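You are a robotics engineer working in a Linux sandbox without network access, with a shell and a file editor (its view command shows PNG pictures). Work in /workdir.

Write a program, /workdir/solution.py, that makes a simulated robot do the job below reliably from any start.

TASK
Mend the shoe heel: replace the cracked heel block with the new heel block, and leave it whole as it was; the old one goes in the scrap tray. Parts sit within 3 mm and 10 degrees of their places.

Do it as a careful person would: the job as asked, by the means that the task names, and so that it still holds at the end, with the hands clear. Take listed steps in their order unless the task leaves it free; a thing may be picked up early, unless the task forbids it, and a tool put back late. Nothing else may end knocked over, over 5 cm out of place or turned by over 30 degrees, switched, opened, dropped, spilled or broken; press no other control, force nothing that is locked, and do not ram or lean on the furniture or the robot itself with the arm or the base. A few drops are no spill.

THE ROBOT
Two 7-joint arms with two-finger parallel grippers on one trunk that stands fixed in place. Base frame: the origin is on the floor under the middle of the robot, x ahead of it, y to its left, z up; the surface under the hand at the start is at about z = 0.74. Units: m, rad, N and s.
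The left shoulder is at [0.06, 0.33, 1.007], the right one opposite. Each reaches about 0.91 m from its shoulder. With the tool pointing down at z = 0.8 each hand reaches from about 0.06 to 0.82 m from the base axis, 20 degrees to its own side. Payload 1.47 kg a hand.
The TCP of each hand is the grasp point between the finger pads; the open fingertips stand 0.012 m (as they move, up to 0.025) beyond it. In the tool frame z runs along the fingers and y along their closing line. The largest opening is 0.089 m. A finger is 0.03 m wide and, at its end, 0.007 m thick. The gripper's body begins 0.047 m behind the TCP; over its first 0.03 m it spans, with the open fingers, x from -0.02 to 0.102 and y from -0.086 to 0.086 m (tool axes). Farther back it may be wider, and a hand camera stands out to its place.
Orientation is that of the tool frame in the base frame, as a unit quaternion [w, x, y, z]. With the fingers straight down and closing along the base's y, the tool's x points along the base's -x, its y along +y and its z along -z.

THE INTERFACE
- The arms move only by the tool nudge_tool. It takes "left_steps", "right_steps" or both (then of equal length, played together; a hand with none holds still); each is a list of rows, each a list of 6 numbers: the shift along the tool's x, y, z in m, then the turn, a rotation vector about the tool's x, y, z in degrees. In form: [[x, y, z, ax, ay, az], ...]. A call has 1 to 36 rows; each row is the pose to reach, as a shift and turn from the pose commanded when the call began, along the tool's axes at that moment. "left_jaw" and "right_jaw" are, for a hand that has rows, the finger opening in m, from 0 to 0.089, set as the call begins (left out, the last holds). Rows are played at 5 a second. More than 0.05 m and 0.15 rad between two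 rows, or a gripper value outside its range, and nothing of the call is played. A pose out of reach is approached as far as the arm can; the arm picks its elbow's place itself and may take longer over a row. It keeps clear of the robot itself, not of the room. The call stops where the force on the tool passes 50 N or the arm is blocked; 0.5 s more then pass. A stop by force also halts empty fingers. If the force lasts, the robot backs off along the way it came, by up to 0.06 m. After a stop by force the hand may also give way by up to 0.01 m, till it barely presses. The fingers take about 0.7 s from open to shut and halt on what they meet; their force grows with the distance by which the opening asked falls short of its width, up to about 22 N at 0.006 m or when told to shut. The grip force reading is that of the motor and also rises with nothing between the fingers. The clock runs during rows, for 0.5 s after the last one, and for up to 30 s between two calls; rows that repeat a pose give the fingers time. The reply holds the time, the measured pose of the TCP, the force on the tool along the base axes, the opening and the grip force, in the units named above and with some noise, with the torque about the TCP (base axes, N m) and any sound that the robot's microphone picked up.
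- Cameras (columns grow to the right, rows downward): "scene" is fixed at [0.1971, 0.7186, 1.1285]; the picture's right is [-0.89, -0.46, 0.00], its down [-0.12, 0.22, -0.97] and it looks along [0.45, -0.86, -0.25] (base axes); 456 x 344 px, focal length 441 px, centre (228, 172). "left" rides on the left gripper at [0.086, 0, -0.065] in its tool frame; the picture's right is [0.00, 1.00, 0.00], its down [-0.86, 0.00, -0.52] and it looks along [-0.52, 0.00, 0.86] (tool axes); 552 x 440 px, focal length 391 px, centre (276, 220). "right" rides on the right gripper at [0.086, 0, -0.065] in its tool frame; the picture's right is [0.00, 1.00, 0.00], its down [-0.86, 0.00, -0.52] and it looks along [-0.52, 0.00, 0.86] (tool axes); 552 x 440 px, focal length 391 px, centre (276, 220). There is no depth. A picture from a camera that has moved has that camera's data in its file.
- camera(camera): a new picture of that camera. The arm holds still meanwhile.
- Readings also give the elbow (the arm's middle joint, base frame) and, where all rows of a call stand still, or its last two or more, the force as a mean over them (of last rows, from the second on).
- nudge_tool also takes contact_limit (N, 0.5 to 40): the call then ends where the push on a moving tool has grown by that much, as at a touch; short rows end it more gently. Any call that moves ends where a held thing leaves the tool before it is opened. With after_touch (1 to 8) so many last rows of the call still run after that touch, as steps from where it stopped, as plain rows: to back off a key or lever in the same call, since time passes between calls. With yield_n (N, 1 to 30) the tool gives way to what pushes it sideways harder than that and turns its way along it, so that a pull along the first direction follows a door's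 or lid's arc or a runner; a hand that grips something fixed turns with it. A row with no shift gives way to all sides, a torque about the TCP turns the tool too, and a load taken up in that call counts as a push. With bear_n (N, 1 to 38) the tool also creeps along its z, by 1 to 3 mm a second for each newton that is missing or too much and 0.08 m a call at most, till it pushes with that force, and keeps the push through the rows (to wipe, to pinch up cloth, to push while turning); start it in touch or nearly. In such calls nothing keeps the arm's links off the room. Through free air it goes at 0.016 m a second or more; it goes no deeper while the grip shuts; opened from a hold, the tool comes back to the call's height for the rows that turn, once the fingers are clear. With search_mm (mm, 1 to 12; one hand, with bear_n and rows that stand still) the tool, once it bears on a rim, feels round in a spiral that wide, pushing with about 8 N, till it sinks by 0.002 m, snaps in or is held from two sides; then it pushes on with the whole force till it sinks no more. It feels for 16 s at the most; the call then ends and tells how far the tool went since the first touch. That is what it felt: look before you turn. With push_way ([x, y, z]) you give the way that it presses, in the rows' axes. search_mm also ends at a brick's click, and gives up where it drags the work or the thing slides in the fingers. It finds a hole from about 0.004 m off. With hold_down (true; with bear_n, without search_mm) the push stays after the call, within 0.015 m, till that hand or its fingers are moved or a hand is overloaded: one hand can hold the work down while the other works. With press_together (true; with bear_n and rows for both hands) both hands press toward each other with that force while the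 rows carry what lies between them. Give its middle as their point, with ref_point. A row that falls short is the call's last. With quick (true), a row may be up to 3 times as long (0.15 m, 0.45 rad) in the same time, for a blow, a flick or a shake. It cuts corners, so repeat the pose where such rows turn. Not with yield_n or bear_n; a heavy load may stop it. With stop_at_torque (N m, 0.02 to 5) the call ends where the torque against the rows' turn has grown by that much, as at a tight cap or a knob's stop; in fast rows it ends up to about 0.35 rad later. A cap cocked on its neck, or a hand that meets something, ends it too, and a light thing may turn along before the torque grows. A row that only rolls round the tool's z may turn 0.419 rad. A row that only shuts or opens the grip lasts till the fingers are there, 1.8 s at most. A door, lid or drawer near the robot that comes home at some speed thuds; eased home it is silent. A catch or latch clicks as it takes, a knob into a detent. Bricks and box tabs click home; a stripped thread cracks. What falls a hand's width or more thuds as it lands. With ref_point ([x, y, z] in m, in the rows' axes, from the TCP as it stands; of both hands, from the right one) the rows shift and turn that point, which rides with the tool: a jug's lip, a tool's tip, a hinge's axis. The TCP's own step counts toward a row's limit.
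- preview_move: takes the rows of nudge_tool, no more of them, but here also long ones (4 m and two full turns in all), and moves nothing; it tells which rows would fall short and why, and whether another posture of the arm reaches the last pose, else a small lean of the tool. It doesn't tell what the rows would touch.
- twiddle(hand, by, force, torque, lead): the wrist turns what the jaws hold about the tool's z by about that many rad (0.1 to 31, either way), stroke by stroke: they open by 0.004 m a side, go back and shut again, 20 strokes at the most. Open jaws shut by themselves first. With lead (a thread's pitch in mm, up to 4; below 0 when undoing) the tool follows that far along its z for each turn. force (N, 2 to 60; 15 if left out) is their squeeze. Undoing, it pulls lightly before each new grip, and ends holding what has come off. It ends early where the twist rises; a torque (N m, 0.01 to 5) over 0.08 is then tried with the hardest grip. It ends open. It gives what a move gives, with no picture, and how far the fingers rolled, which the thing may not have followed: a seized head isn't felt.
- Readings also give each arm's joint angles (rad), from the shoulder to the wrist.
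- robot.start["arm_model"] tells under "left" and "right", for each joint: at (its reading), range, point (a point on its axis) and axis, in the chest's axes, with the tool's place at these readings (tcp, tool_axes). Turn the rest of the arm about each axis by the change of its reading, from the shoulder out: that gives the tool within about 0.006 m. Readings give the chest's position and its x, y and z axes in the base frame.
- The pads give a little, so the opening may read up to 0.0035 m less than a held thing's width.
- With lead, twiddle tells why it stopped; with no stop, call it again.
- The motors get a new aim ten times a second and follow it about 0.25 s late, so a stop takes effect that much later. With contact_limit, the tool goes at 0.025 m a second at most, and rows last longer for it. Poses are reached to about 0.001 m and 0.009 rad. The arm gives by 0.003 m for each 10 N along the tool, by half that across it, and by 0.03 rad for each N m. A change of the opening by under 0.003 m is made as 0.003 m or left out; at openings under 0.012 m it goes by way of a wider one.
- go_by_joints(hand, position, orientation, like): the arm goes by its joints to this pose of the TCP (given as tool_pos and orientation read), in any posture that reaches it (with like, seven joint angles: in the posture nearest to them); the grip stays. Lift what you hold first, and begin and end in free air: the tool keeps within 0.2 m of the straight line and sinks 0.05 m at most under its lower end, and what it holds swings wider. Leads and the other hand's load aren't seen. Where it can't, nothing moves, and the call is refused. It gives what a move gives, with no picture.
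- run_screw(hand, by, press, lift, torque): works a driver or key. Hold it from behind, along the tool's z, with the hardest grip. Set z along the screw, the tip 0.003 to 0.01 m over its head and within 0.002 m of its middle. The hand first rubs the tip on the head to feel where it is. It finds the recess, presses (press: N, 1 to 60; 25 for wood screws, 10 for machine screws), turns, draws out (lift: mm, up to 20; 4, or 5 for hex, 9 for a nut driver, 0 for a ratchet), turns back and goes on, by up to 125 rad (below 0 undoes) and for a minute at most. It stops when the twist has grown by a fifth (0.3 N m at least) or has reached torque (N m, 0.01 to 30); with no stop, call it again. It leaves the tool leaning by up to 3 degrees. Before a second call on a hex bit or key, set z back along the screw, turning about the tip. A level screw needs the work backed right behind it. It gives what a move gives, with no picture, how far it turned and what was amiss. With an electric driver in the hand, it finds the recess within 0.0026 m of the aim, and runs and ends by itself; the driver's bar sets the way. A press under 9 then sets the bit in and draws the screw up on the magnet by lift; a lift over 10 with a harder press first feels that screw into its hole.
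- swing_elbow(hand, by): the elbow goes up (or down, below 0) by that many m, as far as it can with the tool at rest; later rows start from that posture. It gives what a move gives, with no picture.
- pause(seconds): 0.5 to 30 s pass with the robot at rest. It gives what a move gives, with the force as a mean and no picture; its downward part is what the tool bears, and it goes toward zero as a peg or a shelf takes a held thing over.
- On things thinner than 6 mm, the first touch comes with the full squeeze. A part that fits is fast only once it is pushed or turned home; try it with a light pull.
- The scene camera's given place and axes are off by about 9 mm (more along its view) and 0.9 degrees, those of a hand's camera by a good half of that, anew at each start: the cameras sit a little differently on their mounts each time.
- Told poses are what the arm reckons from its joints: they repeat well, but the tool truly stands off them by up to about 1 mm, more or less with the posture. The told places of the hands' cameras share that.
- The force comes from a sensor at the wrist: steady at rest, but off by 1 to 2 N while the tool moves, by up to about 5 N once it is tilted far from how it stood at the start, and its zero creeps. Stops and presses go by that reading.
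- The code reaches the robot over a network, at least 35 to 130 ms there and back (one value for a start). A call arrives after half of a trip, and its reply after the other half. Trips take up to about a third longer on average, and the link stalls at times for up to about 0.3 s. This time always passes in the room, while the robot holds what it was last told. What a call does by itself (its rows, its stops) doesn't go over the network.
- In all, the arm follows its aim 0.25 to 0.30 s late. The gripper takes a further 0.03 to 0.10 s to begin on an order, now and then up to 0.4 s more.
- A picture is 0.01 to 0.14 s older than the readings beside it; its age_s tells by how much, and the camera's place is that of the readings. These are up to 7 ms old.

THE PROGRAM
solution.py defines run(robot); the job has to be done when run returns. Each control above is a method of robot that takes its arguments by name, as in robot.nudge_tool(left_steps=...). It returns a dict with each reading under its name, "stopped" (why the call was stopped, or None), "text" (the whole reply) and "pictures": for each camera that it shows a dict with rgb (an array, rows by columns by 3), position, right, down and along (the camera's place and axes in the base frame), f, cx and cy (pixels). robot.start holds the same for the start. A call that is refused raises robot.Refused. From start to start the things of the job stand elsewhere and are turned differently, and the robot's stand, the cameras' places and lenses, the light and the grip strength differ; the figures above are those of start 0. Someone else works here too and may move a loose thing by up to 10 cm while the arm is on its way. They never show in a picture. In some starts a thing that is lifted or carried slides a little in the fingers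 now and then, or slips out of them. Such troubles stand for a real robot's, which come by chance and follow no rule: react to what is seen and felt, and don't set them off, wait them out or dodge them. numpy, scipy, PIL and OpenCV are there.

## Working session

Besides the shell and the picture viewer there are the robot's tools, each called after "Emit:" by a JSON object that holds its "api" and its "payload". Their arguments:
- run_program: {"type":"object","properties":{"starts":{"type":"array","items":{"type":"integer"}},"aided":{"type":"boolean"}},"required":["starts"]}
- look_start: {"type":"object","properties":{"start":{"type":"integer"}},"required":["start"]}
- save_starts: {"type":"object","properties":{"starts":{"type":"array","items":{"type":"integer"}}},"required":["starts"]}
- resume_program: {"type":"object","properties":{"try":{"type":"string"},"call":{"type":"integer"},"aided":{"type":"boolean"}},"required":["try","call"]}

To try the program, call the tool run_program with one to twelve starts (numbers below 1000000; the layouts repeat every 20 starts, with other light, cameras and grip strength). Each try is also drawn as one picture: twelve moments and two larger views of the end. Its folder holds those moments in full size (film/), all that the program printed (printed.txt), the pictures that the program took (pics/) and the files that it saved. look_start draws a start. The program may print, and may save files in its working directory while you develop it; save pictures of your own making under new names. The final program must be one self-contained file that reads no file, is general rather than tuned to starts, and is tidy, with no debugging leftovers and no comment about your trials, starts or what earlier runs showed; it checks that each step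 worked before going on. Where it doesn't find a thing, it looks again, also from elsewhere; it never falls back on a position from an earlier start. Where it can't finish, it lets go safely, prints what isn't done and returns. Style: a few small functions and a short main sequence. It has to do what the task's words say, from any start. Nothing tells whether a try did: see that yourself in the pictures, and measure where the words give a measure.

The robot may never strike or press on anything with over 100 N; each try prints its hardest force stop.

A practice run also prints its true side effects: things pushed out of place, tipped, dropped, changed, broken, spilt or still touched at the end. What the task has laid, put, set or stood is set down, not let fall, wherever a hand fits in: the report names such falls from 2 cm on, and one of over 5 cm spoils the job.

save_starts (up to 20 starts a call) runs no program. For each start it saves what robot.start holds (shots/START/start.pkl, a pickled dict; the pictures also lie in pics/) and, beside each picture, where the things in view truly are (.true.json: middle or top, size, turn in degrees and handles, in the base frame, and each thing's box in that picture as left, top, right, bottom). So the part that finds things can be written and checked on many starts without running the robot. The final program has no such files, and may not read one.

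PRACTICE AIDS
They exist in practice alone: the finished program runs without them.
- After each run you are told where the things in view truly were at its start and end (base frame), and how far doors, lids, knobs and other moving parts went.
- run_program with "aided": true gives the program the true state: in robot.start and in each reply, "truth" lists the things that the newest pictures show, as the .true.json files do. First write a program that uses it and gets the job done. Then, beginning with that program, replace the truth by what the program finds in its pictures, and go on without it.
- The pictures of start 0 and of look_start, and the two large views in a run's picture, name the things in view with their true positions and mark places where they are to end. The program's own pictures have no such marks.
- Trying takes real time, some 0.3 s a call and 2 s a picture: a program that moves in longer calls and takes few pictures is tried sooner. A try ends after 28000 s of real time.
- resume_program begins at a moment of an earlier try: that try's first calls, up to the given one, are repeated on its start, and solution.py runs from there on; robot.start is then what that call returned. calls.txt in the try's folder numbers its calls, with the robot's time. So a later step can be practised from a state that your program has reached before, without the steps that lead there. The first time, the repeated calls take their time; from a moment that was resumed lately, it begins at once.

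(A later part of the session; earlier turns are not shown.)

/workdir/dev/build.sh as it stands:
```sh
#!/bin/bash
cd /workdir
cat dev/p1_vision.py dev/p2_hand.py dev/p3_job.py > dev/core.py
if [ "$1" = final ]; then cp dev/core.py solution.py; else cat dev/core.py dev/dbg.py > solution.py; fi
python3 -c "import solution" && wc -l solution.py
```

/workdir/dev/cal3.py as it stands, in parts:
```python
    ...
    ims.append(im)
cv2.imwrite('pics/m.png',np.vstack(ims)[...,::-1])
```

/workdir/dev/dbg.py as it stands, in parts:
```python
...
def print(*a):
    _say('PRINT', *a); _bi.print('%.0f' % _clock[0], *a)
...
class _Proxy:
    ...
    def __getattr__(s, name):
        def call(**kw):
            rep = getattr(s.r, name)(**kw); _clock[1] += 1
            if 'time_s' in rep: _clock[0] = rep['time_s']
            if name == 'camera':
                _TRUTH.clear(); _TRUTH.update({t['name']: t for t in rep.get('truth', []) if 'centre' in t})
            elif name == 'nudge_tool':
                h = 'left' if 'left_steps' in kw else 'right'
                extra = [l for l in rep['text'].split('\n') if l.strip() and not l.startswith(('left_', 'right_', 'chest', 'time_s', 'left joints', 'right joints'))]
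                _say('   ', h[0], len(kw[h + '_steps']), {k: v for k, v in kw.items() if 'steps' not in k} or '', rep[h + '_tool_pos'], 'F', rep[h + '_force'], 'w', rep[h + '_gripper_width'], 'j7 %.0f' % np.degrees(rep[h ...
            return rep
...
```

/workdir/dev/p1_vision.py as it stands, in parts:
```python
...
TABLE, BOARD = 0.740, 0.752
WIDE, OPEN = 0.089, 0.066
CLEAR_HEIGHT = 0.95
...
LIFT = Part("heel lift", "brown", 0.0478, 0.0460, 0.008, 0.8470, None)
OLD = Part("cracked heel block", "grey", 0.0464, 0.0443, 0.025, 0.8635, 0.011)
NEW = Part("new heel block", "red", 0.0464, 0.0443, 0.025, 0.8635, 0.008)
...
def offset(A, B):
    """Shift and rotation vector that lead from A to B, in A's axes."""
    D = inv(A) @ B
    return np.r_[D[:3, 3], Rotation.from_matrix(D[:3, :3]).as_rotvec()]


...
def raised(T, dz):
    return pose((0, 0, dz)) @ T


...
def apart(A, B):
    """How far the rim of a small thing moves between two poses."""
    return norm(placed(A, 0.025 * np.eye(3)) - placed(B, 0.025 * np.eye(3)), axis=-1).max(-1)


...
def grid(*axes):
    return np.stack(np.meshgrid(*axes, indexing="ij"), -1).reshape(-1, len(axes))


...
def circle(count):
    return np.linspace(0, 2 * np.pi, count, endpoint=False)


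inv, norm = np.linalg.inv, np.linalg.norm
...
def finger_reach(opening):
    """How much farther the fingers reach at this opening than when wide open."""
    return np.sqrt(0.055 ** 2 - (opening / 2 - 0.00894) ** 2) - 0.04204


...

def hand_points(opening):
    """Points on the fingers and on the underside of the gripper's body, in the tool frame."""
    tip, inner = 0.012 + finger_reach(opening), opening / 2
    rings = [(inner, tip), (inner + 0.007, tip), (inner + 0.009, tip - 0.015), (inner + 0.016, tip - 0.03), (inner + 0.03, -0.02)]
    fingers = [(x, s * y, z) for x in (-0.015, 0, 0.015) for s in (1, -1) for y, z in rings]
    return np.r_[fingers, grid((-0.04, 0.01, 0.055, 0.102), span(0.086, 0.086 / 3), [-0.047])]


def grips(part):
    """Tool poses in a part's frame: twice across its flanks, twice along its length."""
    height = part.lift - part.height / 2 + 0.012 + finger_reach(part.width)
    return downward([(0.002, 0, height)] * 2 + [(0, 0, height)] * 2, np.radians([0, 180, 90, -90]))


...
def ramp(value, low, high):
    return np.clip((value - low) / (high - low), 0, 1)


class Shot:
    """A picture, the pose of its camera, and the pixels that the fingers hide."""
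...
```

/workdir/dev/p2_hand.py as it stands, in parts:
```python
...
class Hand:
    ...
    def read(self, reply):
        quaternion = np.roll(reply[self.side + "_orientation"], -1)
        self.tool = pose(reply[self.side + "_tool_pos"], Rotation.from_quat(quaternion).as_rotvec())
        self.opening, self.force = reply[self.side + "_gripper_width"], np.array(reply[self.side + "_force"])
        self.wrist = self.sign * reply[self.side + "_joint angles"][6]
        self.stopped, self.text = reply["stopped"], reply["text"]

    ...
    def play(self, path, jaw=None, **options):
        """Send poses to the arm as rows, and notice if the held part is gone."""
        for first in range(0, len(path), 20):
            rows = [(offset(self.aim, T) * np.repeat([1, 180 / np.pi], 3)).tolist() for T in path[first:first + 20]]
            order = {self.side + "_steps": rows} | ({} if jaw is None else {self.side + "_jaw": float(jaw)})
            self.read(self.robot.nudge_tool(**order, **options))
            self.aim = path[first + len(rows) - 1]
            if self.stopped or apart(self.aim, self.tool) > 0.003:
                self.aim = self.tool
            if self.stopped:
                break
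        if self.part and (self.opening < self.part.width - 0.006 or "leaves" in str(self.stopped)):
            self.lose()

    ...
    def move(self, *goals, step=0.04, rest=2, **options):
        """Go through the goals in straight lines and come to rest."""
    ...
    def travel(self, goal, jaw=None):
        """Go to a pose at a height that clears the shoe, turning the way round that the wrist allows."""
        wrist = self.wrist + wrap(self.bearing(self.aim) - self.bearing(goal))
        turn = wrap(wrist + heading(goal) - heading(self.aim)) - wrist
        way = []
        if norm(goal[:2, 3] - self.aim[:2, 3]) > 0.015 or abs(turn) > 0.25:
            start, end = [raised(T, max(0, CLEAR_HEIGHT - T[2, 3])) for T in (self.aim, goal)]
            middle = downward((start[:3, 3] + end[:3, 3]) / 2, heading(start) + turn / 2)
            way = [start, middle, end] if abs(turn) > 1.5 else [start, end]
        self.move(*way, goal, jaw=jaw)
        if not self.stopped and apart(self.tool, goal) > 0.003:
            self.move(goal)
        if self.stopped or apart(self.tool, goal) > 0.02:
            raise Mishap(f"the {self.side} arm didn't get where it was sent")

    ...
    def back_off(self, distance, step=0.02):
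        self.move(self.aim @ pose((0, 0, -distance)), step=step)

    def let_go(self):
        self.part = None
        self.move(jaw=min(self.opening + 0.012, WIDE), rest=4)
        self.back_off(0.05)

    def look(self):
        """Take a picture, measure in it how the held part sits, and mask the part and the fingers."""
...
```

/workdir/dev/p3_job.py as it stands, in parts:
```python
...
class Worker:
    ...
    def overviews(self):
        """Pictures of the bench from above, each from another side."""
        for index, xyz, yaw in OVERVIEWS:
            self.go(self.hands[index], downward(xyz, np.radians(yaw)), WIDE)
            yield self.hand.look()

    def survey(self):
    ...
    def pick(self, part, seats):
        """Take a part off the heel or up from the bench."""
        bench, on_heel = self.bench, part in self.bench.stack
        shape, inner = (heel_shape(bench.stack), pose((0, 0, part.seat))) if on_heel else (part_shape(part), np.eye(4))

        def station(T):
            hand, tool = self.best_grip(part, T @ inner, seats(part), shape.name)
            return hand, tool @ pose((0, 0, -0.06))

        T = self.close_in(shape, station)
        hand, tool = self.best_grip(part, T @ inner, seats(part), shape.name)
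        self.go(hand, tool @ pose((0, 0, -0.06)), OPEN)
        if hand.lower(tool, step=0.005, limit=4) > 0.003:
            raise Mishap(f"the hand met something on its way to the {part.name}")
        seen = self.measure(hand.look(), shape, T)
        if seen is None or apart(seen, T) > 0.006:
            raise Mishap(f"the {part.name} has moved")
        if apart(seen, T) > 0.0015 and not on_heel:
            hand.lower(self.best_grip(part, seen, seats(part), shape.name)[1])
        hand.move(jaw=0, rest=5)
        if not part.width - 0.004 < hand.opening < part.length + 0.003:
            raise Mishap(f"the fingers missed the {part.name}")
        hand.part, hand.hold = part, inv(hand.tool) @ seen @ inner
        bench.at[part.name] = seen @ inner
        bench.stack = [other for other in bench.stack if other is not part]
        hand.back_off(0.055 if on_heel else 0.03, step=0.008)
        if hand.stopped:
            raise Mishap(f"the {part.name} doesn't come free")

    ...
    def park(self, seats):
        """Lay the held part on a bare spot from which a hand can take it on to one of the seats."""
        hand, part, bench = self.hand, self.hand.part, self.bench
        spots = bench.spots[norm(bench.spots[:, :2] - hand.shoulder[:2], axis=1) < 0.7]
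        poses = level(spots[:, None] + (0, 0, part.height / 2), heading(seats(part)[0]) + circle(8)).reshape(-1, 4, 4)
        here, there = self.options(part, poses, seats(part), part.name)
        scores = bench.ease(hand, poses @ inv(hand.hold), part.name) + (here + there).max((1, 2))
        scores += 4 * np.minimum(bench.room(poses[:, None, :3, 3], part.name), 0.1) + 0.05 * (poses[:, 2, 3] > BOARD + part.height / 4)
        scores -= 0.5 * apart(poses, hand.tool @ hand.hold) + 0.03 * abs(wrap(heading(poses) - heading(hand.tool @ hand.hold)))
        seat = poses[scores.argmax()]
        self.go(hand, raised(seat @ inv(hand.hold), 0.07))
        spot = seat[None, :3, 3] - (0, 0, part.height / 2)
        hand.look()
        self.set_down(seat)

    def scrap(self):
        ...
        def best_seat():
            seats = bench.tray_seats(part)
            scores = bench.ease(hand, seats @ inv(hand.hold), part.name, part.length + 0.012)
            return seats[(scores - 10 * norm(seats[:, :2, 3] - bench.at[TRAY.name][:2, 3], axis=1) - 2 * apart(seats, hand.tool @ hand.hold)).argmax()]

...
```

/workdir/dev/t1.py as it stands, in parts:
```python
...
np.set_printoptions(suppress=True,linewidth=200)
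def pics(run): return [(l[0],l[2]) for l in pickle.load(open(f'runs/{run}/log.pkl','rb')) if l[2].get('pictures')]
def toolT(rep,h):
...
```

Emit:
{"api": "run_program", "payload": {"starts": [2], "aided": true}}

```text
start 2: the program ran to its end; ended at 32 s after 15 calls; force stops 0; side effects: heel tip is still touched; picture: runs/006_start2/film.png
truly, at the start (base frame, m): upturned shoe middle [0.623, -0.011, 0.823], turned -75.0 degrees; heel lift middle [0.602, 0.071, 0.847], turned -75.0 degrees; new heel block middle [0.53, -0.311, 0.764], turned -77.0 degrees; heel band middle [0.602, 0.07, 0.88], turned -75.0 degrees; rubber heel tip middle [0.602, 0.07, 0.891], turned -75.0 degrees; cracked heel block middle [0.602, 0.071, 0.863], turned -75.0 degrees; scrap tray top [0.576, 0.177, 0.756], turned -88.0 degrees; scrap tray middle [0.576, 0.177, 0.764], turned -88.0 degrees; heel work board middle [0.603, -0.022, 0.746], turned -88.0 degrees
truly, at the end (base frame, m): upturned shoe middle [0.623, -0.011, 0.823], turned -75.0 degrees; heel lift middle [0.602, 0.071, 0.847], turned -75.0 degrees; new heel block middle [0.53, -0.311, 0.764], turned -77.0 degrees; heel band middle [0.602, 0.07, 0.88], turned -75.0 degrees; rubber heel tip middle [0.602, 0.071, 0.946], turned -75.0 degrees; cracked heel block middle [0.602, 0.071, 0.863], turned -75.0 degrees; scrap tray top [0.576, 0.177, 0.756], turned -88.0 degrees; scrap tray middle [0.576, 0.177, 0.764], turned -88.0 degrees; heel work board middle [0.603, -0.022, 0.746], turned -88.0 degrees; heel leaflet middle [0.931, 0.167, 0.873], turned -106.0 degrees
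e "solution.py", line 688, in park
    poses = level(spots[:, None] + (0, 0, part.height / 2), heading(seats(part)[0]) + circle(8)).reshape(-1, 4, 4)
            ~~~~~^^^^^^^^^^^^^^^^^^^^^^^^^^^^^^^^^^^^^^^^^^^^^^^^^^^^^^^^^^^^^^^^^^^^^^^^^^^^^^^
  File "solution.py", line 39, in level
    return pose(xyz, np.multiply.outer(yaw, (0, 0, 1.0)))
  File "solution.py", line 33, in pose
    T[..., :3, :3] = Rotation.from_rotvec(turn.copy()).as_matrix()
                     ~~~~~~~~~~~~~~~~~~~~^^^^^^^^^^^^^
  File "scipy/spatial/transform/_rotation.pyx", line 1280, in scipy.spatial.transform._rotation.Rotation.from_rotvec
ValueError: Expected `rot_vec` to have shape (3,) or (N, 3), got (164, 8, 3)

t=32 calls=15 pics=5
```

```bash
cd /workdir; python3 - <<'E'
s=open('dev/p1_vision.py').read()
s=s.replace("T[..., :3, :3] = Rotation.from_rotvec(turn.copy()).as_matrix()","T[..., :3, :3] = Rotation.from_rotvec(turn.reshape(-1, 3).copy()).as_matrix().reshape(xyz.shape + (3,))")
open('dev/p1_vision.py','w').write(s)
E
dev/build.sh; cat runs/006_start2/log.txt | cut -c1-220 | head -50
```

```text
876 solution.py
   4.2 c1       l 18  [0.2999, 0.4197, 1.1305] F [0.0, -0.2, -0.1] w 0.0889 j7 -50  
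   6.2 c2       r 7 {'right_jaw': 0.089} [0.3294, -0.2001, 1.1495] F [-0.3, 0.0, 0.3] w 0.0889 j7 -125  
   6.2 c2   LOOK #0 right (0.3294 -0.2001 1.1495) y160.0 t0.2
  10.2 c4       r 16  [0.2999, -0.42, 1.1294] F [-0.2, 0.1, 0.0] w 0.0889 j7 -71  
  14.0 c5       l 16 {'left_jaw': 0.089} [0.3302, 0.1999, 1.1501] F [-0.1, -0.1, 0.2] w 0.0889 j7 -103  
  14.0 c5   LOOK #1 left (0.3302 0.1999 1.1501) y-160.1 t0.3
  16.7 c7       l 10 {'left_jaw': 0.089} [0.3502, -0.0003, 1.1503] F [-0.1, -0.1, 0.1] w 0.0889 j7 -124  
  16.7 c7   LOOK #2 left (0.3502 -0.0003 1.1503) y-180.0 t0.3
  16.7 c8     search heel black [0, 1, 2] 17381 q 0.65 (0.6045 0.0710 0.0001) y-74.2 t0.0 ERR 2.5 -0.0 0.1 yaw 0.8 (true tilt 0) 0.2s
  16.7 c8     search scrap tray green [0, 1, 2] 15760 q 0.66 (0.5768 0.1774 0.7622) y-87.7 t1.9  0.3s
  16.7 c8     search new heel block red [0, 1, 2] 15725 q 0.86 (0.5349 -0.3148 0.7586) y-76.6 t3.4 ERR 4.9 -3.8 -5.4 yaw 0.4 (true tilt 0) 0.3s
  16.7 c8   >> pick rubber heel tip
  23.2 c9       l 18 {'left_jaw': 0.066} [0.6051, 0.0691, 0.9704] F [0.0, 0.1, 0.0] w 0.0661 j7 -69  
  23.2 c9   LOOK #3 left (0.6051 0.0691 0.9704) y-74.3 t0.2
  23.2 c10    search heel black [3] 81 q 0.76 (0.6017 0.0703 0.0000) y-75.3 t0.0 ERR -0.3 -0.7 0.0 yaw -0.3 (true tilt 0) 0.0s
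  24.5 c11      l 3 {'left_jaw': 0.066} [0.6026, 0.0684, 0.9708] F [0.2, -0.1, -0.1] w 0.0661 j7 -70  
  24.5 c11  >> lower (0.6022 0.0683 0.9108) y-75.3 t0.0
  27.7 c12      l 13 {'contact_limit': 4} [0.602, 0.068, 0.9109] F [-0.1, 0.0, 0.2] w 0.0661 j7 -72  
  27.7 c12  << left 0.1 mm
  27.7 c12  LOOK #4 left (0.6020 0.0680 0.9109) y-75.0 t0.2
  27.7 c13    search heel black [4] 81 q 0.72 (0.6018 0.0702 0.0002) y-74.9 t0.0 ERR -0.2 -0.8 0.2 yaw 0.1 (true tilt 0) 0.0s
  29.7 c14      l 5 {'left_jaw': 0.0} [0.6024, 0.0681, 0.9112] F [-0.4, -0.1, 0.2] w 0.041 j7 -72  
  32.1 c15      l 9  [0.6024, 0.0686, 0.9659] F [-0.1, -0.1, -0.3] w 0.041 j7 -70  ['heard: pop']
  32.1 c15  >> park
  32.1 c15  Traceback (most recent call last):
  File "solution.py", line 872, in run
    try: _run(_Proxy(robot))
         ~~~~^^^^^^^^^^^^^^^
  File "solution.py", line 791, in run
    worker.carry(TIP, bench.seats)
    ~~~~~~~~~~~~^^^^^^^^^^^^^^^^^^
  File "solution.py", line 762, in carry
    self.park(seats)
    ~~~~~~~~~^^^^^^^
  File "solution.py", line 864, in g
    out = f(self, *a, **k)
  File "solution.py", line 688, in park
    poses = level(spots[:, None] + (0, 0, part.height / 2), heading(seats(part)[0]) + circle(8)).reshape(-1, 4, 4)
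            ~~~~~^^^^^^^^^^^^^^^^^^^^^^^^^^^^^^^^^^^^^^^^^^^^^^^^^^^^^^^^^^^^^^^^^^^^^^^^^^^^^^^
  File "solution.py", line 39, in level
    return pose(xyz, np.multiply.outer(yaw, (0, 0, 1.0)))
  File "solution.py", line 33, in pose
    T[..., :3, :3] = Rotation.from_rotvec(turn.copy()).as_matrix()
                     ~~~~~~~~~~~~~~~~~~~~^^^^^^^^^^^^^
  File "scipy/spatial/transform/_rotation.pyx", line 1280, in scipy.spatial.transform._rotation.Rotation.from_rotvec
ValueError: Expected `rot_vec` to have shape (3,) or (N, 3), got (164, 8, 3)
```

Emit:
{"api": "run_program", "payload": {"starts": [2], "aided": true}}

```text
start 2: the program ran to its end; ended at 182 s after 96 calls; force stops 0; side effects: heel block old was dropped, not set down; picture: runs/007_start2/film.png
truly, at the start (base frame, m): upturned shoe middle [0.623, -0.011, 0.823], turned -75.0 degrees; heel lift middle [0.602, 0.071, 0.847], turned -75.0 degrees; new heel block middle [0.53, -0.311, 0.764], turned -77.0 degrees; heel band middle [0.602, 0.07, 0.88], turned -75.0 degrees; rubber heel tip middle [0.602, 0.07, 0.891], turned -75.0 degrees; cracked heel block middle [0.602, 0.071, 0.863], turned -75.0 degrees; scrap tray top [0.576, 0.177, 0.756], turned -88.0 degrees; scrap tray middle [0.576, 0.177, 0.764], turned -88.0 degrees; heel work board middle [0.603, -0.022, 0.746], turned -88.0 degrees
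truly, at the end (base frame, m): upturned shoe middle [0.623, -0.011, 0.823], turned -75.0 degrees; heel lift middle [0.602, 0.07, 0.847], turned -75.0 degrees; new heel block middle [0.53, -0.311, 0.764], turned -77.0 degrees; heel band middle [0.441, -0.069, 0.744], turned -75.0 degrees; rubber heel tip middle [0.435, 0.072, 0.745], turned -75.0 degrees; cracked heel block middle [0.458, -0.153, 0.762], turned 85.0 degrees
96 Trying again: the cracked heel block isn't seen in the tray.
108 Trying again: the hand met something on its way to the cracked heel block.
175 Not done: row 1 steps farther than a row can; nothing moved.
t=182 calls=95 pics=26
```

```bash
cd /workdir; cat > dev/v.py <<'E'
# montage of logged looks with fitted outlines: v.py RUN cols "[idx]"
import sys,pickle; sys.path.insert(0,'dev')
from p1_vision import *
run=sys.argv[1]; cols=int(sys.argv[2]); log=pickle.load(open(f'runs/{run}/log.pkl','rb')); idx=eval(sys.argv[3]); raw=len(sys.argv)>4
ims=[]
for i in idx:
    e=log[i]; im=e['pic']['rgb'][...,::-1].copy(); sh=Shot(e['pic'],e['tool']@e['mount'])
    for k,(edges,T,q,name) in enumerate(e.get('found',[])):
        if T is None: continue
        px,_,_,seen=sh.edges(edges,T)
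        if not raw:
            for p in px[seen]: cv2.circle(im,tuple(int(v) for v in p.round()),1,(255,255,0) if q>0.5 else (255,0,255),-1)
        cv2.putText(im,'%s %.2f'%(name,q),(4,36+18*k),0,0.5,(255,0,0),1)
    im=cv2.resize(im,(552,440)); cv2.putText(im,f'{i} {e["side"]} t={e["t"]:.0f}',(4,16),0,0.6,(255,0,0),2); ims.append(im)
while len(ims)%cols: ims.append(np.zeros_like(ims[0]))
cv2.imwrite('pics/m.png',np.vstack([np.hstack(ims[i:i+cols]) for i in range(0,len(ims),cols)]))
E
tail -n +27 runs/007_start2/log.txt | cut -c1-190 | head -120
```

```text
  35.6 c17    hold rubber heel tip q 0.67 at [-7.2  0.1 21.3] change [-5.5 -0.1 -0.9] [-0.  -0.3 -0. ] ERR -0.3 0.5 -0.6 yaw -0.2 (true tilt 0)
  35.6 c17  >> set_down (0.4349 0.0732 0.7455) y-75.2 t0.0
  36.8 c18      l 3  [0.4371, 0.0664, 0.8017] F [-0.1, -0.2, -0.3] w 0.041 j7 -69  
  36.8 c18  >> lower (0.4368 0.0662 0.7727) y-75.0 t0.4
  38.8 c19      l 7 {'contact_limit': 3} [0.4372, 0.0661, 0.7728] F [-0.1, 0.2, -0.1] w 0.041 j7 -72  
  38.8 c19  << left 0.1 mm
  38.8 c19  >> lower (0.4368 0.0662 0.7667) y-75.0 t0.4
  40.6 c20      l 8 {'contact_limit': 3} [0.4367, 0.0661, 0.7659] F [0.2, 0.1, 0.2] w 0.041 j7 -73 stopped in row 6 (left hand): the force on the tool changed by as much as was asked; the co
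  40.6 c20  << left -0.8 mm
  42.2 c21      l 4 {'left_jaw': 0.053000000000000005} [0.4367, 0.0661, 0.7658] F [-0.1, -0.1, 0.0] w 0.0536 j7 -73  
  43.7 c22      l 5  [0.437, 0.0659, 0.8161] F [0.0, 0.0, -0.2] w 0.0536 j7 -67  
  43.7 c22  >> pick heel band
  46.7 c23      l 12 {'left_jaw': 0.066} [0.6026, 0.0682, 0.9614] F [-0.1, 0.0, 0.1] w 0.0665 j7 -69  
  46.7 c23  LOOK #6 left (0.6026 0.0682 0.9614) y-75.0 t0.3
  46.7 c24    search heel gold [6] 81 q 0.76 (0.6019 0.0699 0.0001) y-75.3 t0.0 ERR -0.1 -1.1 0.1 yaw -0.3 (true tilt 0) 0.0s
  48.0 c25      l 3 {'left_jaw': 0.066} [0.6025, 0.0682, 0.9614] F [-0.1, -0.3, -0.1] w 0.0665 j7 -70  
  48.0 c25  >> lower (0.6024 0.0680 0.9014) y-75.3 t0.0
  51.1 c26      l 13 {'contact_limit': 4} [0.6028, 0.068, 0.9017] F [0.1, -0.1, 0.0] w 0.0665 j7 -72  
  51.1 c26  << left 0.3 mm
  51.1 c26  LOOK #7 left (0.6028 0.0680 0.9017) y-75.4 t0.3
  51.1 c27    search heel gold [7] 81 q 0.67 (0.6020 0.0702 -0.0000) y-74.8 t0.0 ERR 0.0 -0.8 -0.0 yaw 0.2 (true tilt 0) 0.1s
  53.2 c28      l 5 {'left_jaw': 0.0} [0.6028, 0.068, 0.9018] F [0.1, 0.0, 0.1] w 0.0429 j7 -72  
  55.6 c29      l 9  [0.6021, 0.068, 0.9569] F [0.1, 0.0, -0.5] w 0.0429 j7 -70  
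  55.6 c29  >> park
  59.0 c30      l 12  [0.4411, -0.0686, 0.8357] F [-0.1, -0.3, -0.4] w 0.0429 j7 -55  
  59.0 c30  LOOK #8 left (0.4411 -0.0686 0.8357) y-75.4 t0.3
  59.0 c31    hold heel band q 0.87 at [-5.  -0.  23.6] change [-2.7  0.3 -2.2] [ 0.1  2.2 -0.3] ERR -0.1 2.3 -1.9 yaw -0.0 (true tilt 0)
  59.0 c31  >> set_down (0.4397 -0.0667 0.7445) y-74.8 t0.0
  60.2 c32      l 3  [0.4408, -0.0711, 0.803] F [-0.1, 0.0, -0.5] w 0.0429 j7 -57  
  60.2 c32  >> lower (0.4408 -0.0708 0.7742) y-75.1 t1.9
  62.2 c33      l 7 {'contact_limit': 3} [0.441, -0.0708, 0.7736] F [0.1, -0.2, -0.3] w 0.0429 j7 -59  
  62.2 c33  << left -0.6 mm
  62.2 c33  >> lower (0.4408 -0.0708 0.7682) y-75.1 t1.9
  64.0 c34      l 8 {'contact_limit': 3} [0.4417, -0.0705, 0.7663] F [0.2, 0.1, 0.1] w 0.0429 j7 -59 stopped in row 6 (left hand): the force on the tool changed by as much as was asked; the 
  64.0 c34  << left -1.9 mm
  65.5 c35      l 4 {'left_jaw': 0.054900000000000004} [0.4416, -0.0706, 0.7664] F [-0.1, -0.1, 0.0] w 0.0547 j7 -60  
  67.1 c36      l 5  [0.4407, -0.0693, 0.8163] F [-0.1, -0.4, 0.0] w 0.0547 j7 -56  
  67.1 c36  >> pick cracked heel block
  70.3 c37      l 13 {'left_jaw': 0.066} [0.6022, 0.0678, 0.9452] F [0.0, -0.2, -0.1] w 0.0657 j7 -70  
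  70.3 c37  LOOK #9 left (0.6022 0.0678 0.9452) y-75.0 t0.2
  70.3 c38    search heel grey [9] 81 q 0.70 (0.6023 0.0701 0.0000) y-75.0 t0.0 ERR 0.3 -0.9 0.0 yaw -0.0 (true tilt 0) 0.0s
  71.7 c39      l 3 {'left_jaw': 0.066} [0.6022, 0.0678, 0.9452] F [-0.1, -0.2, 0.0] w 0.0657 j7 -70  
  71.7 c39  >> lower (0.6028 0.0681 0.8854) y-75.0 t0.0
  74.8 c40      l 13 {'contact_limit': 4} [0.6027, 0.0679, 0.8849] F [-0.1, -0.1, 0.1] w 0.0657 j7 -72  
  74.8 c40  << left -0.5 mm
  74.8 c40  LOOK #10 left (0.6027 0.0679 0.8849) y-75.0 t0.2
  74.8 c41    search heel grey [10] 81 q 0.57 (0.6021 0.0707 -0.0001) y-76.1 t0.0 ERR 0.1 -0.3 -0.1 yaw -1.1 (true tilt 0) 0.1s
  76.9 c42      l 5 {'left_jaw': 0.0} [0.6027, 0.0679, 0.8852] F [-0.2, -0.2, 0.0] w 0.0445 j7 -72  
  79.3 c43      l 9  [0.6025, 0.0679, 0.9398] F [-0.3, -0.3, -0.4] w 0.0445 j7 -70  
  79.3 c43  >> scrap
  83.9 c44      l 20  [0.5819, 0.131, 0.9566] F [-0.1, -0.4, -0.3] w 0.0445 j7 58  
  85.7 c45      l 6  [0.578, 0.1404, 0.9578] F [-0.1, -0.4, -0.4] w 0.0445 j7 79  
  85.7 c45  LOOK #11 left (0.5780 0.1404 0.9578) y92.9 t1.7
  85.7 c46    hold cracked heel block q 0.68 at [-3.1  0.  21.9] change [-0.2 -0.1 -0.1] [0.1 0.4 0.4] ERR -0.2 0.2 -0.1 yaw -0.6 (true tilt 2)
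  85.7 c46    search scrap tray green [11] 243 q 0.86 (0.5756 0.1775 0.7639) y-88.0 t0.9 ERR -0.4 0.5 -0.1 yaw 0.0 (true tilt 0) 0.1s
  88.0 c47      l 8  [0.5754, 0.1805, 0.8392] F [-0.1, 0.1, -0.3] w 0.0445 j7 70  
  88.0 c47  >> set_down (0.5756 0.1777 0.7680) y92.0 t0.0
  89.2 c48      l 3  [0.576, 0.18, 0.8245] F [-0.3, -0.2, -0.3] w 0.0445 j7 70  
  89.2 c48  >> lower (0.5754 0.1806 0.7960) y92.4 t0.6
  91.2 c49      l 7 {'contact_limit': 3} [0.5762, 0.1798, 0.7949] F [-0.3, -0.1, -0.1] w 0.0445 j7 69  
  91.2 c49  << left -1.1 mm
  91.2 c49  >> lower (0.5754 0.1806 0.7900) y92.4 t0.6
  92.8 c50      l 8 {'contact_limit': 3} [0.5764, 0.1795, 0.79] F [0.0, -0.1, 0.4] w 0.0445 j7 69 stopped in row 6 (left hand): the force on the tool changed by as much as was asked; the com
  92.8 c50  << left 0.0 mm
  94.4 c51      l 4 {'left_jaw': 0.056499999999999995} [0.5763, 0.1794, 0.7899] F [-0.3, -0.4, -0.2] w 0.0559 j7 69  
  96.0 c52      l 5  [0.5763, 0.1793, 0.8399] F [-0.1, -0.2, -0.8] w 0.0559 j7 71  
  96.0 c52  LOOK #12 left (0.5763 0.1793 0.8399) y92.3 t0.4
  96.0 c53    search cracked heel block grey [12] 243 q 0.20 (0.5712 0.1757 0.7655) y92.1 t21.1 ERR -5.8 -0.3 -52.5 yaw 0.1 (true tilt 0) 0.1s
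  96.0 c53  PRINT Trying again: the cracked heel block isn't seen in the tray.
  96.0 c53  >> recover cracked heel block
  97.9 c54      l 4 {'left_jaw': 0.0679} [0.5762, 0.1793, 0.8395] F [-0.1, -0.3, -0.9] w 0.068 j7 71  
  99.5 c55      l 5  [0.5755, 0.1797, 0.8901] F [-0.1, -0.3, -1.1] w 0.068 j7 72  
  99.5 c55  >> pick cracked heel block
 100.9 c56      l 4 {'left_jaw': 0.066} [0.5757, 0.1797, 0.8459] F [-0.1, -0.2, 0.0] w 0.065 j7 68  ['heard: thud']
 100.9 c56  LOOK #13 left (0.5757 0.1797 0.8459) y90.2 t0.5
 100.9 c57    search cracked heel block grey [13] 243 q 0.47 (0.5932 0.1758 0.7690) y9.0 t8.6 ERR -2.8 0.8 1.0 yaw -93.0 (true tilt 0) 0.1s
 100.9 c57    search cracked heel block grey [13] 15652 q 0.85 (0.5963 0.1750 0.7680) y102.8 t1.5 ERR 0.3 -0.0 -0.0 yaw 0.8 (true tilt 0) 0.2s
 103.9 c58      l 10 {'left_jaw': 0.066} [0.5933, 0.1787, 0.8497] F [0.0, -0.2, -0.1] w 0.065 j7 80  
 103.9 c58  LOOK #14 left (0.5933 0.1787 0.8497) y102.5 t1.9
 103.9 c59    search cracked heel block grey [14] 243 q 0.86 (0.5958 0.1750 0.7681) y102.4 t1.5 ERR -0.2 -0.0 0.1 yaw 0.4 (true tilt 0) 0.1s
 105.3 c60      l 3 {'left_jaw': 0.066} [0.5946, 0.1774, 0.8501] F [0.0, -0.3, 0.0] w 0.065 j7 81  
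 105.3 c60  >> lower (0.5952 0.1770 0.7901) y102.2 t0.0
 108.5 c61      l 13 {'contact_limit': 4} [0.5953, 0.1769, 0.7958] F [-0.6, -0.5, 1.3] w 0.065 j7 79 stopped in row 13 (left hand): the force on the tool changed by as much as was asked; the
 108.5 c61  << left 5.7 mm
 108.5 c61  PRINT Trying again: the hand met something on its way to the cracked heel block.
 108.5 c61  >> recover cracked heel block
 110.0 c62      l 4 {'left_jaw': 0.077} [0.5953, 0.1769, 0.7958] F [0.1, -0.2, 0.1] w 0.0768 j7 79  
 111.6 c63      l 5  [0.5949, 0.1771, 0.8455] F [0.1, -0.1, 0.1] w 0.0768 j7 81  
 111.6 c63  >> pick cracked heel block
 112.8 c64      l 3 {'left_jaw': 0.066} [0.5951, 0.1774, 0.8502] F [0.1, -0.2, 0.1] w 0.0661 j7 81  
 112.8 c64  LOOK #15 left (0.5951 0.1774 0.8502) y102.0 t0.1
 112.8 c65    search cracked heel block grey [15] 243 q 0.87 (0.5957 0.1750 0.7684) y102.8 t1.5 ERR -0.3 -0.0 0.4 yaw 0.8 (true tilt 0) 0.1s
 114.2 c66      l 3 {'left_jaw': 0.066} [0.5951, 0.1774, 0.8502] F [0.2, -0.1, 0.1] w 0.0661 j7 81  
 114.2 c66  >> lower (0.5950 0.1771 0.7905) y102.3 t0.0
 117.6 c67      l 14 {'contact_limit': 4} [0.5952, 0.1769, 0.7904] F [0.4, -0.4, 0.0] w 0.0661 j7 79  
 117.6 c67  << left -0.1 mm
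 117.6 c67  LOOK #16 left (0.5952 0.1769 0.7904) y102.0 t0.1
 117.6 c68    search cracked heel block grey [16] 243 q 0.74 (0.5958 0.1747 0.7684) y102.7 t1.5 ERR -0.2 -0.3 0.4 yaw 0.7 (true tilt 0) 0.1s
 124.1 c69      l 5 {'left_jaw': 0.0} [0.5953, 0.1774, 0.7915] F [0.1, -0.3, 2.8] w 0.0471 j7 79  
 125.9 c70      l 6  [0.5949, 0.1777, 0.8206] F [0.0, -0.1, -0.9] w 0.0471 j7 80  
 125.9 c70  >> scrap
 128.3 c71      l 9  [0.577, 0.1403, 0.9606] F [0.0, -0.1, -0.8] w 0.0471 j7 79  
 128.3 c71  LOOK #17 left (0.5770 0.1403 0.9606) y91.9 t0.3
 128.3 c72    hold cracked heel block q 0.79 at [-2.7 -1.4 23.5] change [-0.3  1.3 -0.8] [-0.2  1.5  0. ] ERR -0.2 -0.4 -0.9 yaw -0.0 (true tilt 0)
 128.3 c72    search scrap tray green [17] 243 q 0.00 None  0.0s
 128.3 c72    search scrap tray green [17] 15595 q 0.69 (0.6201 -0.1462 0.7644) y92.0 t0.6 ERR 64.1 -280.2 -168.6 yaw 180.0 (true tilt 0) 0.2s
 133.3 c73      l 20  [0.5991, -0.0563, 0.9605] F [0.0, -0.2, -0.8] w 0.0471 j7 -32  
 135.5 c74      l 8  [0.6048, -0.1085, 0.96] F [0.0, -0.2, -0.9] w 0.0471 j7 -58  
 135.5 c74  LOOK #18 left (0.6048 -0.1085 0.9600) y-88.3 t1.8
 135.5 c75    hold cracked heel block q 0.56 at [-2.3 -1.3 23. ] change [ 0.4 -0.1  0.5] [ 0.  -0.3 -0. ] ERR 0.2 0.1 -0.0 yaw -0.3 (true tilt 2)
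 135.5 c75    search scrap tray green [18] 243 q 0.00 None  0.0s
 140.3 c76      l 20  [0.2998, 0.4205, 1.1288] F [0.1, -0.2, -0.9] w 0.0471 j7 -107  
 144.1 c77      r 16 {'right_jaw': 0.089} [0.3291, -0.1996, 1.1498] F [0.0, -0.5, 0.0] w 0.0889 j7 -125  
 144.1 c77  LOOK #19 right (0.3291 -0.1996 1.1498) y160.2 t0.1
 144.1 c78    search scrap tray green [19] 15560 q 0.00 None  0.0s
 148.0 c79      r 16  [0.2999, -0.4199, 1.1305] F [-0.2, -0.1, 0.0] w 0.0889 j7 -71  
 151.8 c80      l 16  [0.3295, 0.2005, 1.1496] F [-0.1, -0.1, -0.9] w 0.0471 j7 -157  
 151.8 c80  LOOK #20 left (0.3295 0.2005 1.1496) y-159.9 t0.2
 151.8 c81    hold cracked heel block q 0.67 at [-2.2 -1.2 22.8] change [ 0.1 -0.1  0.2] [ 0.1  0.2 -0.1] ERR -0.1 0.1 -0.2 yaw -0.0 (true tilt 0)
 151.8 c81    search scrap tray green [20] 15560 q 0.20 (0.4405 0.1469 0.7526) y-99.2 t16.9 ERR 98.5 -36.1 -369.4 yaw -119.2 (true tilt 1) 0.2s
```

```bash
cd /workdir; python3 dev/v.py 007_start2 3 "[5,8,11,12,13,16,17,18,20]"; grep -n "c50 \|c61 " runs/007_start2/log.txt | head -3 | cut -c1-400
```

```text
89:  92.8 c50      l 8 {'contact_limit': 3} [0.5764, 0.1795, 0.79] F [0.0, -0.1, 0.4] w 0.0445 j7 69 stopped in row 6 (left hand): the force on the tool changed by as much as was asked; the commanded pose now lies on the row's line, as far along as the tool got ["stopped in row 6 (left hand): the force on the tool changed by as much as was asked; the commanded pose now lies on the row's line, as f
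90:  92.8 c50  << left 0.0 mm
109: 108.5 c61      l 13 {'contact_limit': 4} [0.5953, 0.1769, 0.7958] F [-0.6, -0.5, 1.3] w 0.065 j7 79 stopped in row 13 (left hand): the force on the tool changed by as much as was asked; the commanded pose now lies on the row's line, as far along as the tool got ["stopped in row 13 (left hand): the force on the tool changed by as much as was asked; the commanded pose now lies on the row's line
```

View /workdir/pics/m.png

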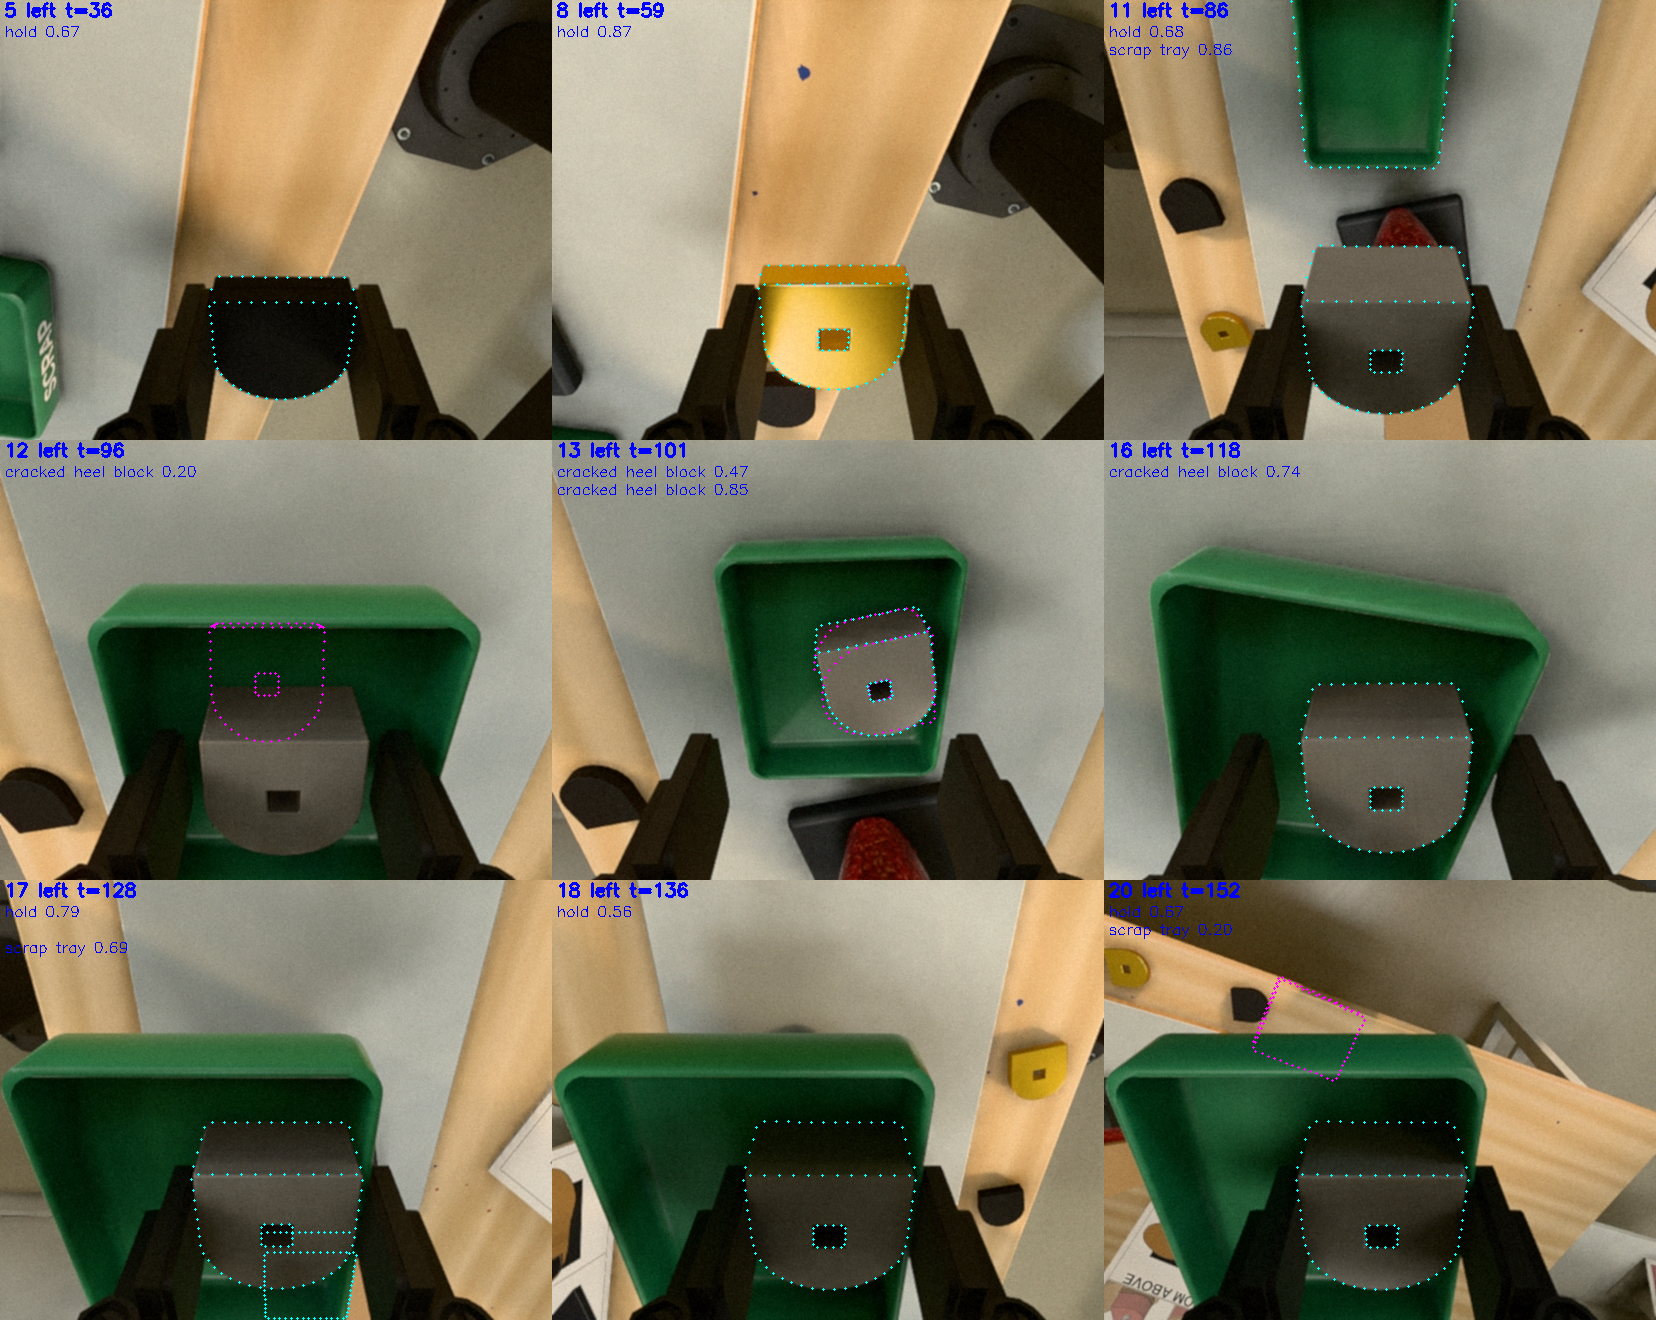

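```bash
cd /workdir; ls runs/007_start2/film | head -20; python3 - <<'E'
import cv2,glob,numpy as np
f=sorted(glob.glob('/workdir/runs/007_start2/film/*.png'))
ims=[cv2.imread(x) for x in f]; print([i.shape for i in ims][:3])
sel=[ims[i] for i in (2,4,6,7)]
sel=[cv2.resize(i,(800,int(800*i.shape[0]/i.shape[1]))) for i in sel]
cv2.imwrite('/workdir/pics/m.png',np.vstack([np.hstack(sel[:2]),np.hstack(sel[2:])]))
E
```

```text
00_0s.png
01_14s.png
02_36s.png
03_47s.png
04_66s.png
05_77s.png
06_94s.png
07_105s.png
08_124s.png
09_144s.png
10_171s.png
11_182s.png
[(400, 640, 3), (400, 640, 3), (400, 640, 3)]
```

View /workdir/pics/m.png

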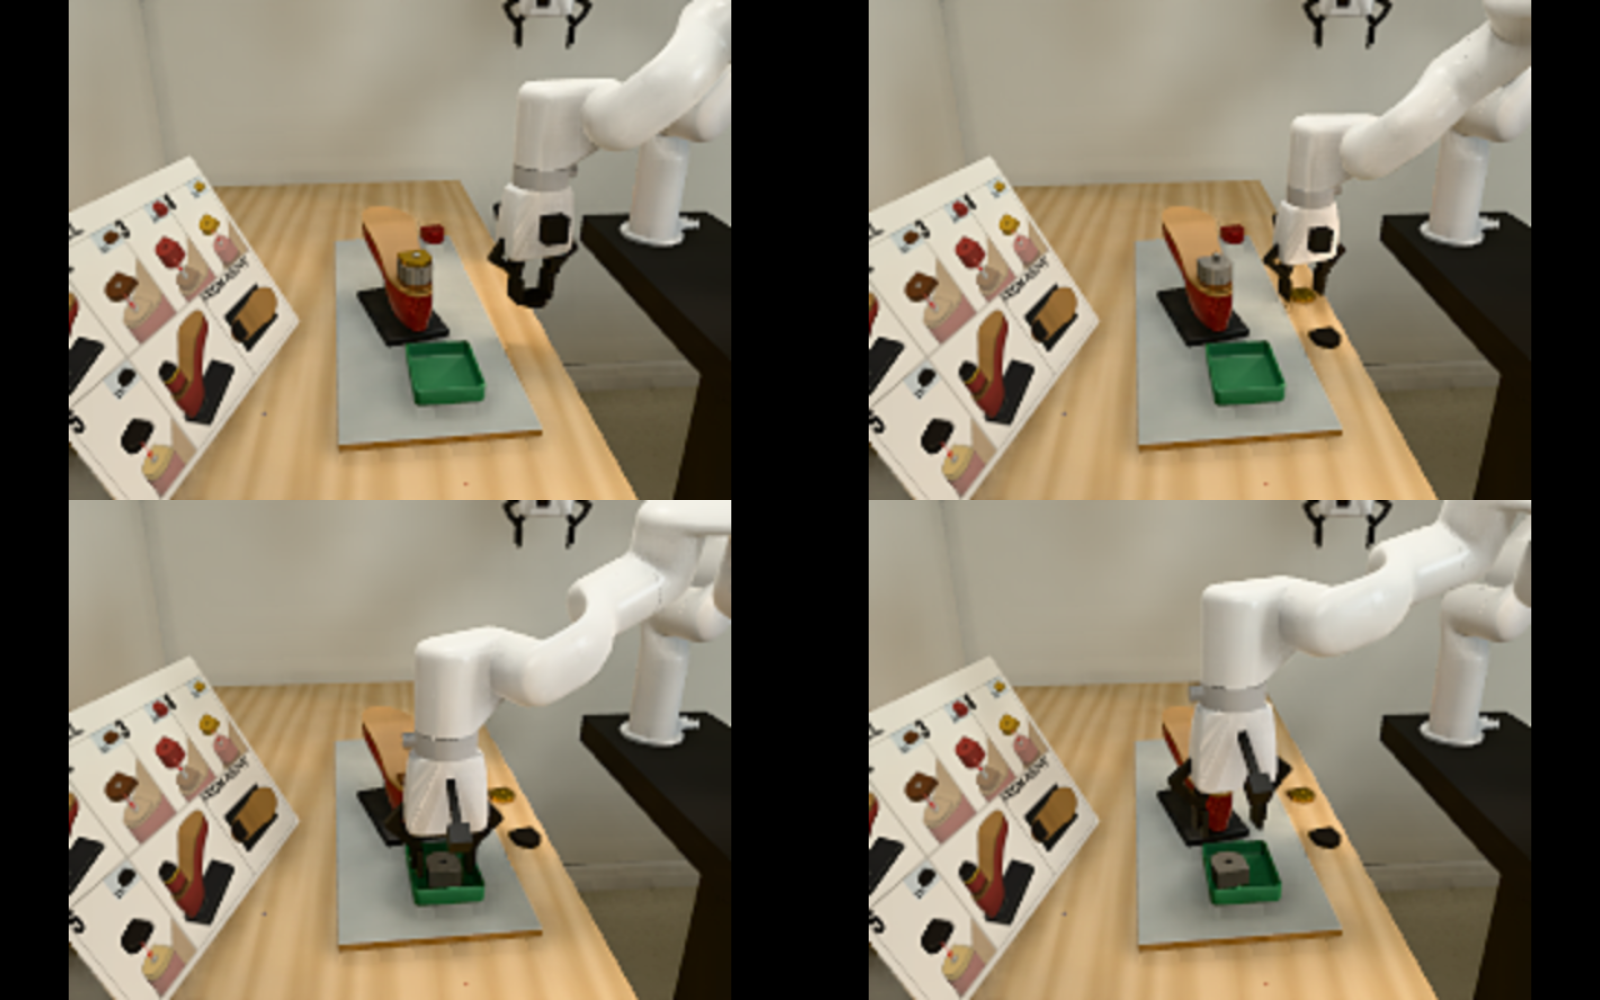

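```bash
cd /workdir; python3 - <<'E'
s=open('dev/p1_vision.py').read()
a=s.index('def hand_points'); b=s.index('def grips')
s=s[:a]+'''def hand_points(opening):
    """Points on the wedge-shaped fingers, the gripper's body and the camera, in the tool frame."""
    outline = np.array([(0, 0), (7, 0), (10.5, 5), (14, 10), (17, 15), (20, 21), (30, 40), (42, 58), (42, 90)]) / 1000
    fingers = [(x, s * (opening / 2 + out), 0.012 + finger_reach(opening) - back)
               for x in (-0.016, 0, 0.016) for s in (1, -1) for out, back in outline]
    return np.r_[fingers, grid((-0.04, 0.04), (-0.05, 0, 0.05), [-0.06]), grid((0.07, 0.102), (-0.02, 0.02), [-0.047])]


'''+s[b:]
s=s.replace('WIDE, OPEN = 0.089, 0.066','WIDE, OPEN = 0.089, 0.060')
s=s.replace('0.8635, 0.011)','0.8635, 0.012)')
open('dev/p1_vision.py','w').write(s)

s=open('dev/p2_hand.py').read()
a=s.index('        for first in range(0, len(path), 20)'); b=s.index('        if self.part and (self.opening')
s=s[:a]+'''        for first in range(0, len(path), 36):
            rows = [(offset(self.aim, T) * np.repeat([1, 180 / np.pi], 3)).tolist() for T in path[first:first + 36]]
            order = {self.side + "_steps": rows} | ({} if jaw is None else {self.side + "_jaw": float(jaw)})
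            self.read(self.robot.nudge_tool(**order, **options))
            self.aim = path[first + len(rows) - 1]
            if self.stopped or apart(self.aim, self.tool) > 0.01:
                break
        if self.stopped or apart(self.aim, self.tool) > 0.003:
            self.aim = self.tool
'''+s[b:]
s=s.replace('self.opening + 0.012, WIDE','self.opening + 0.007, WIDE')
s=s.replace('''        if not self.stopped and apart(self.tool, goal) > 0.003:
            self.move(goal)
''','''        if not self.stopped and apart(self.tool, goal) > 0.003:
            self.move(raised(goal, max(0, self.tool[2, 3] - goal[2, 3])), goal)
''')
open('dev/p2_hand.py','w').write(s)

s=open('dev/p3_job.py').read()
s=s.replace('part.length + 0.012)','part.width + 0.008)')
s=s.replace("        seat = poses[scores.argmax()]\n","        scores -= 0.6 * ramp((inv(bench.board) @ poses)[:, 0, 3], -0.05, -0.15)\n        seat = poses[scores.argmax()]\n")
s=s.replace("        hand.back_off(0.055 if on_heel","        hand.look()\n        hand.back_off(0.055 if on_heel")
s=s.replace("(scores - 10 * norm(","(scores - 3 * norm(")
open('dev/p3_job.py','w').write(s)
s=open('dev/dbg.py').read()
s=s.replace("rep['stopped'] or '', extra or '')","(rep['stopped'] or '')[:90], [e[:150] for e in extra if not e.startswith('stopped')] or '')")
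open('dev/dbg.py','w').write(s)
E
dev/build.sh
```

```text
878 solution.py
```

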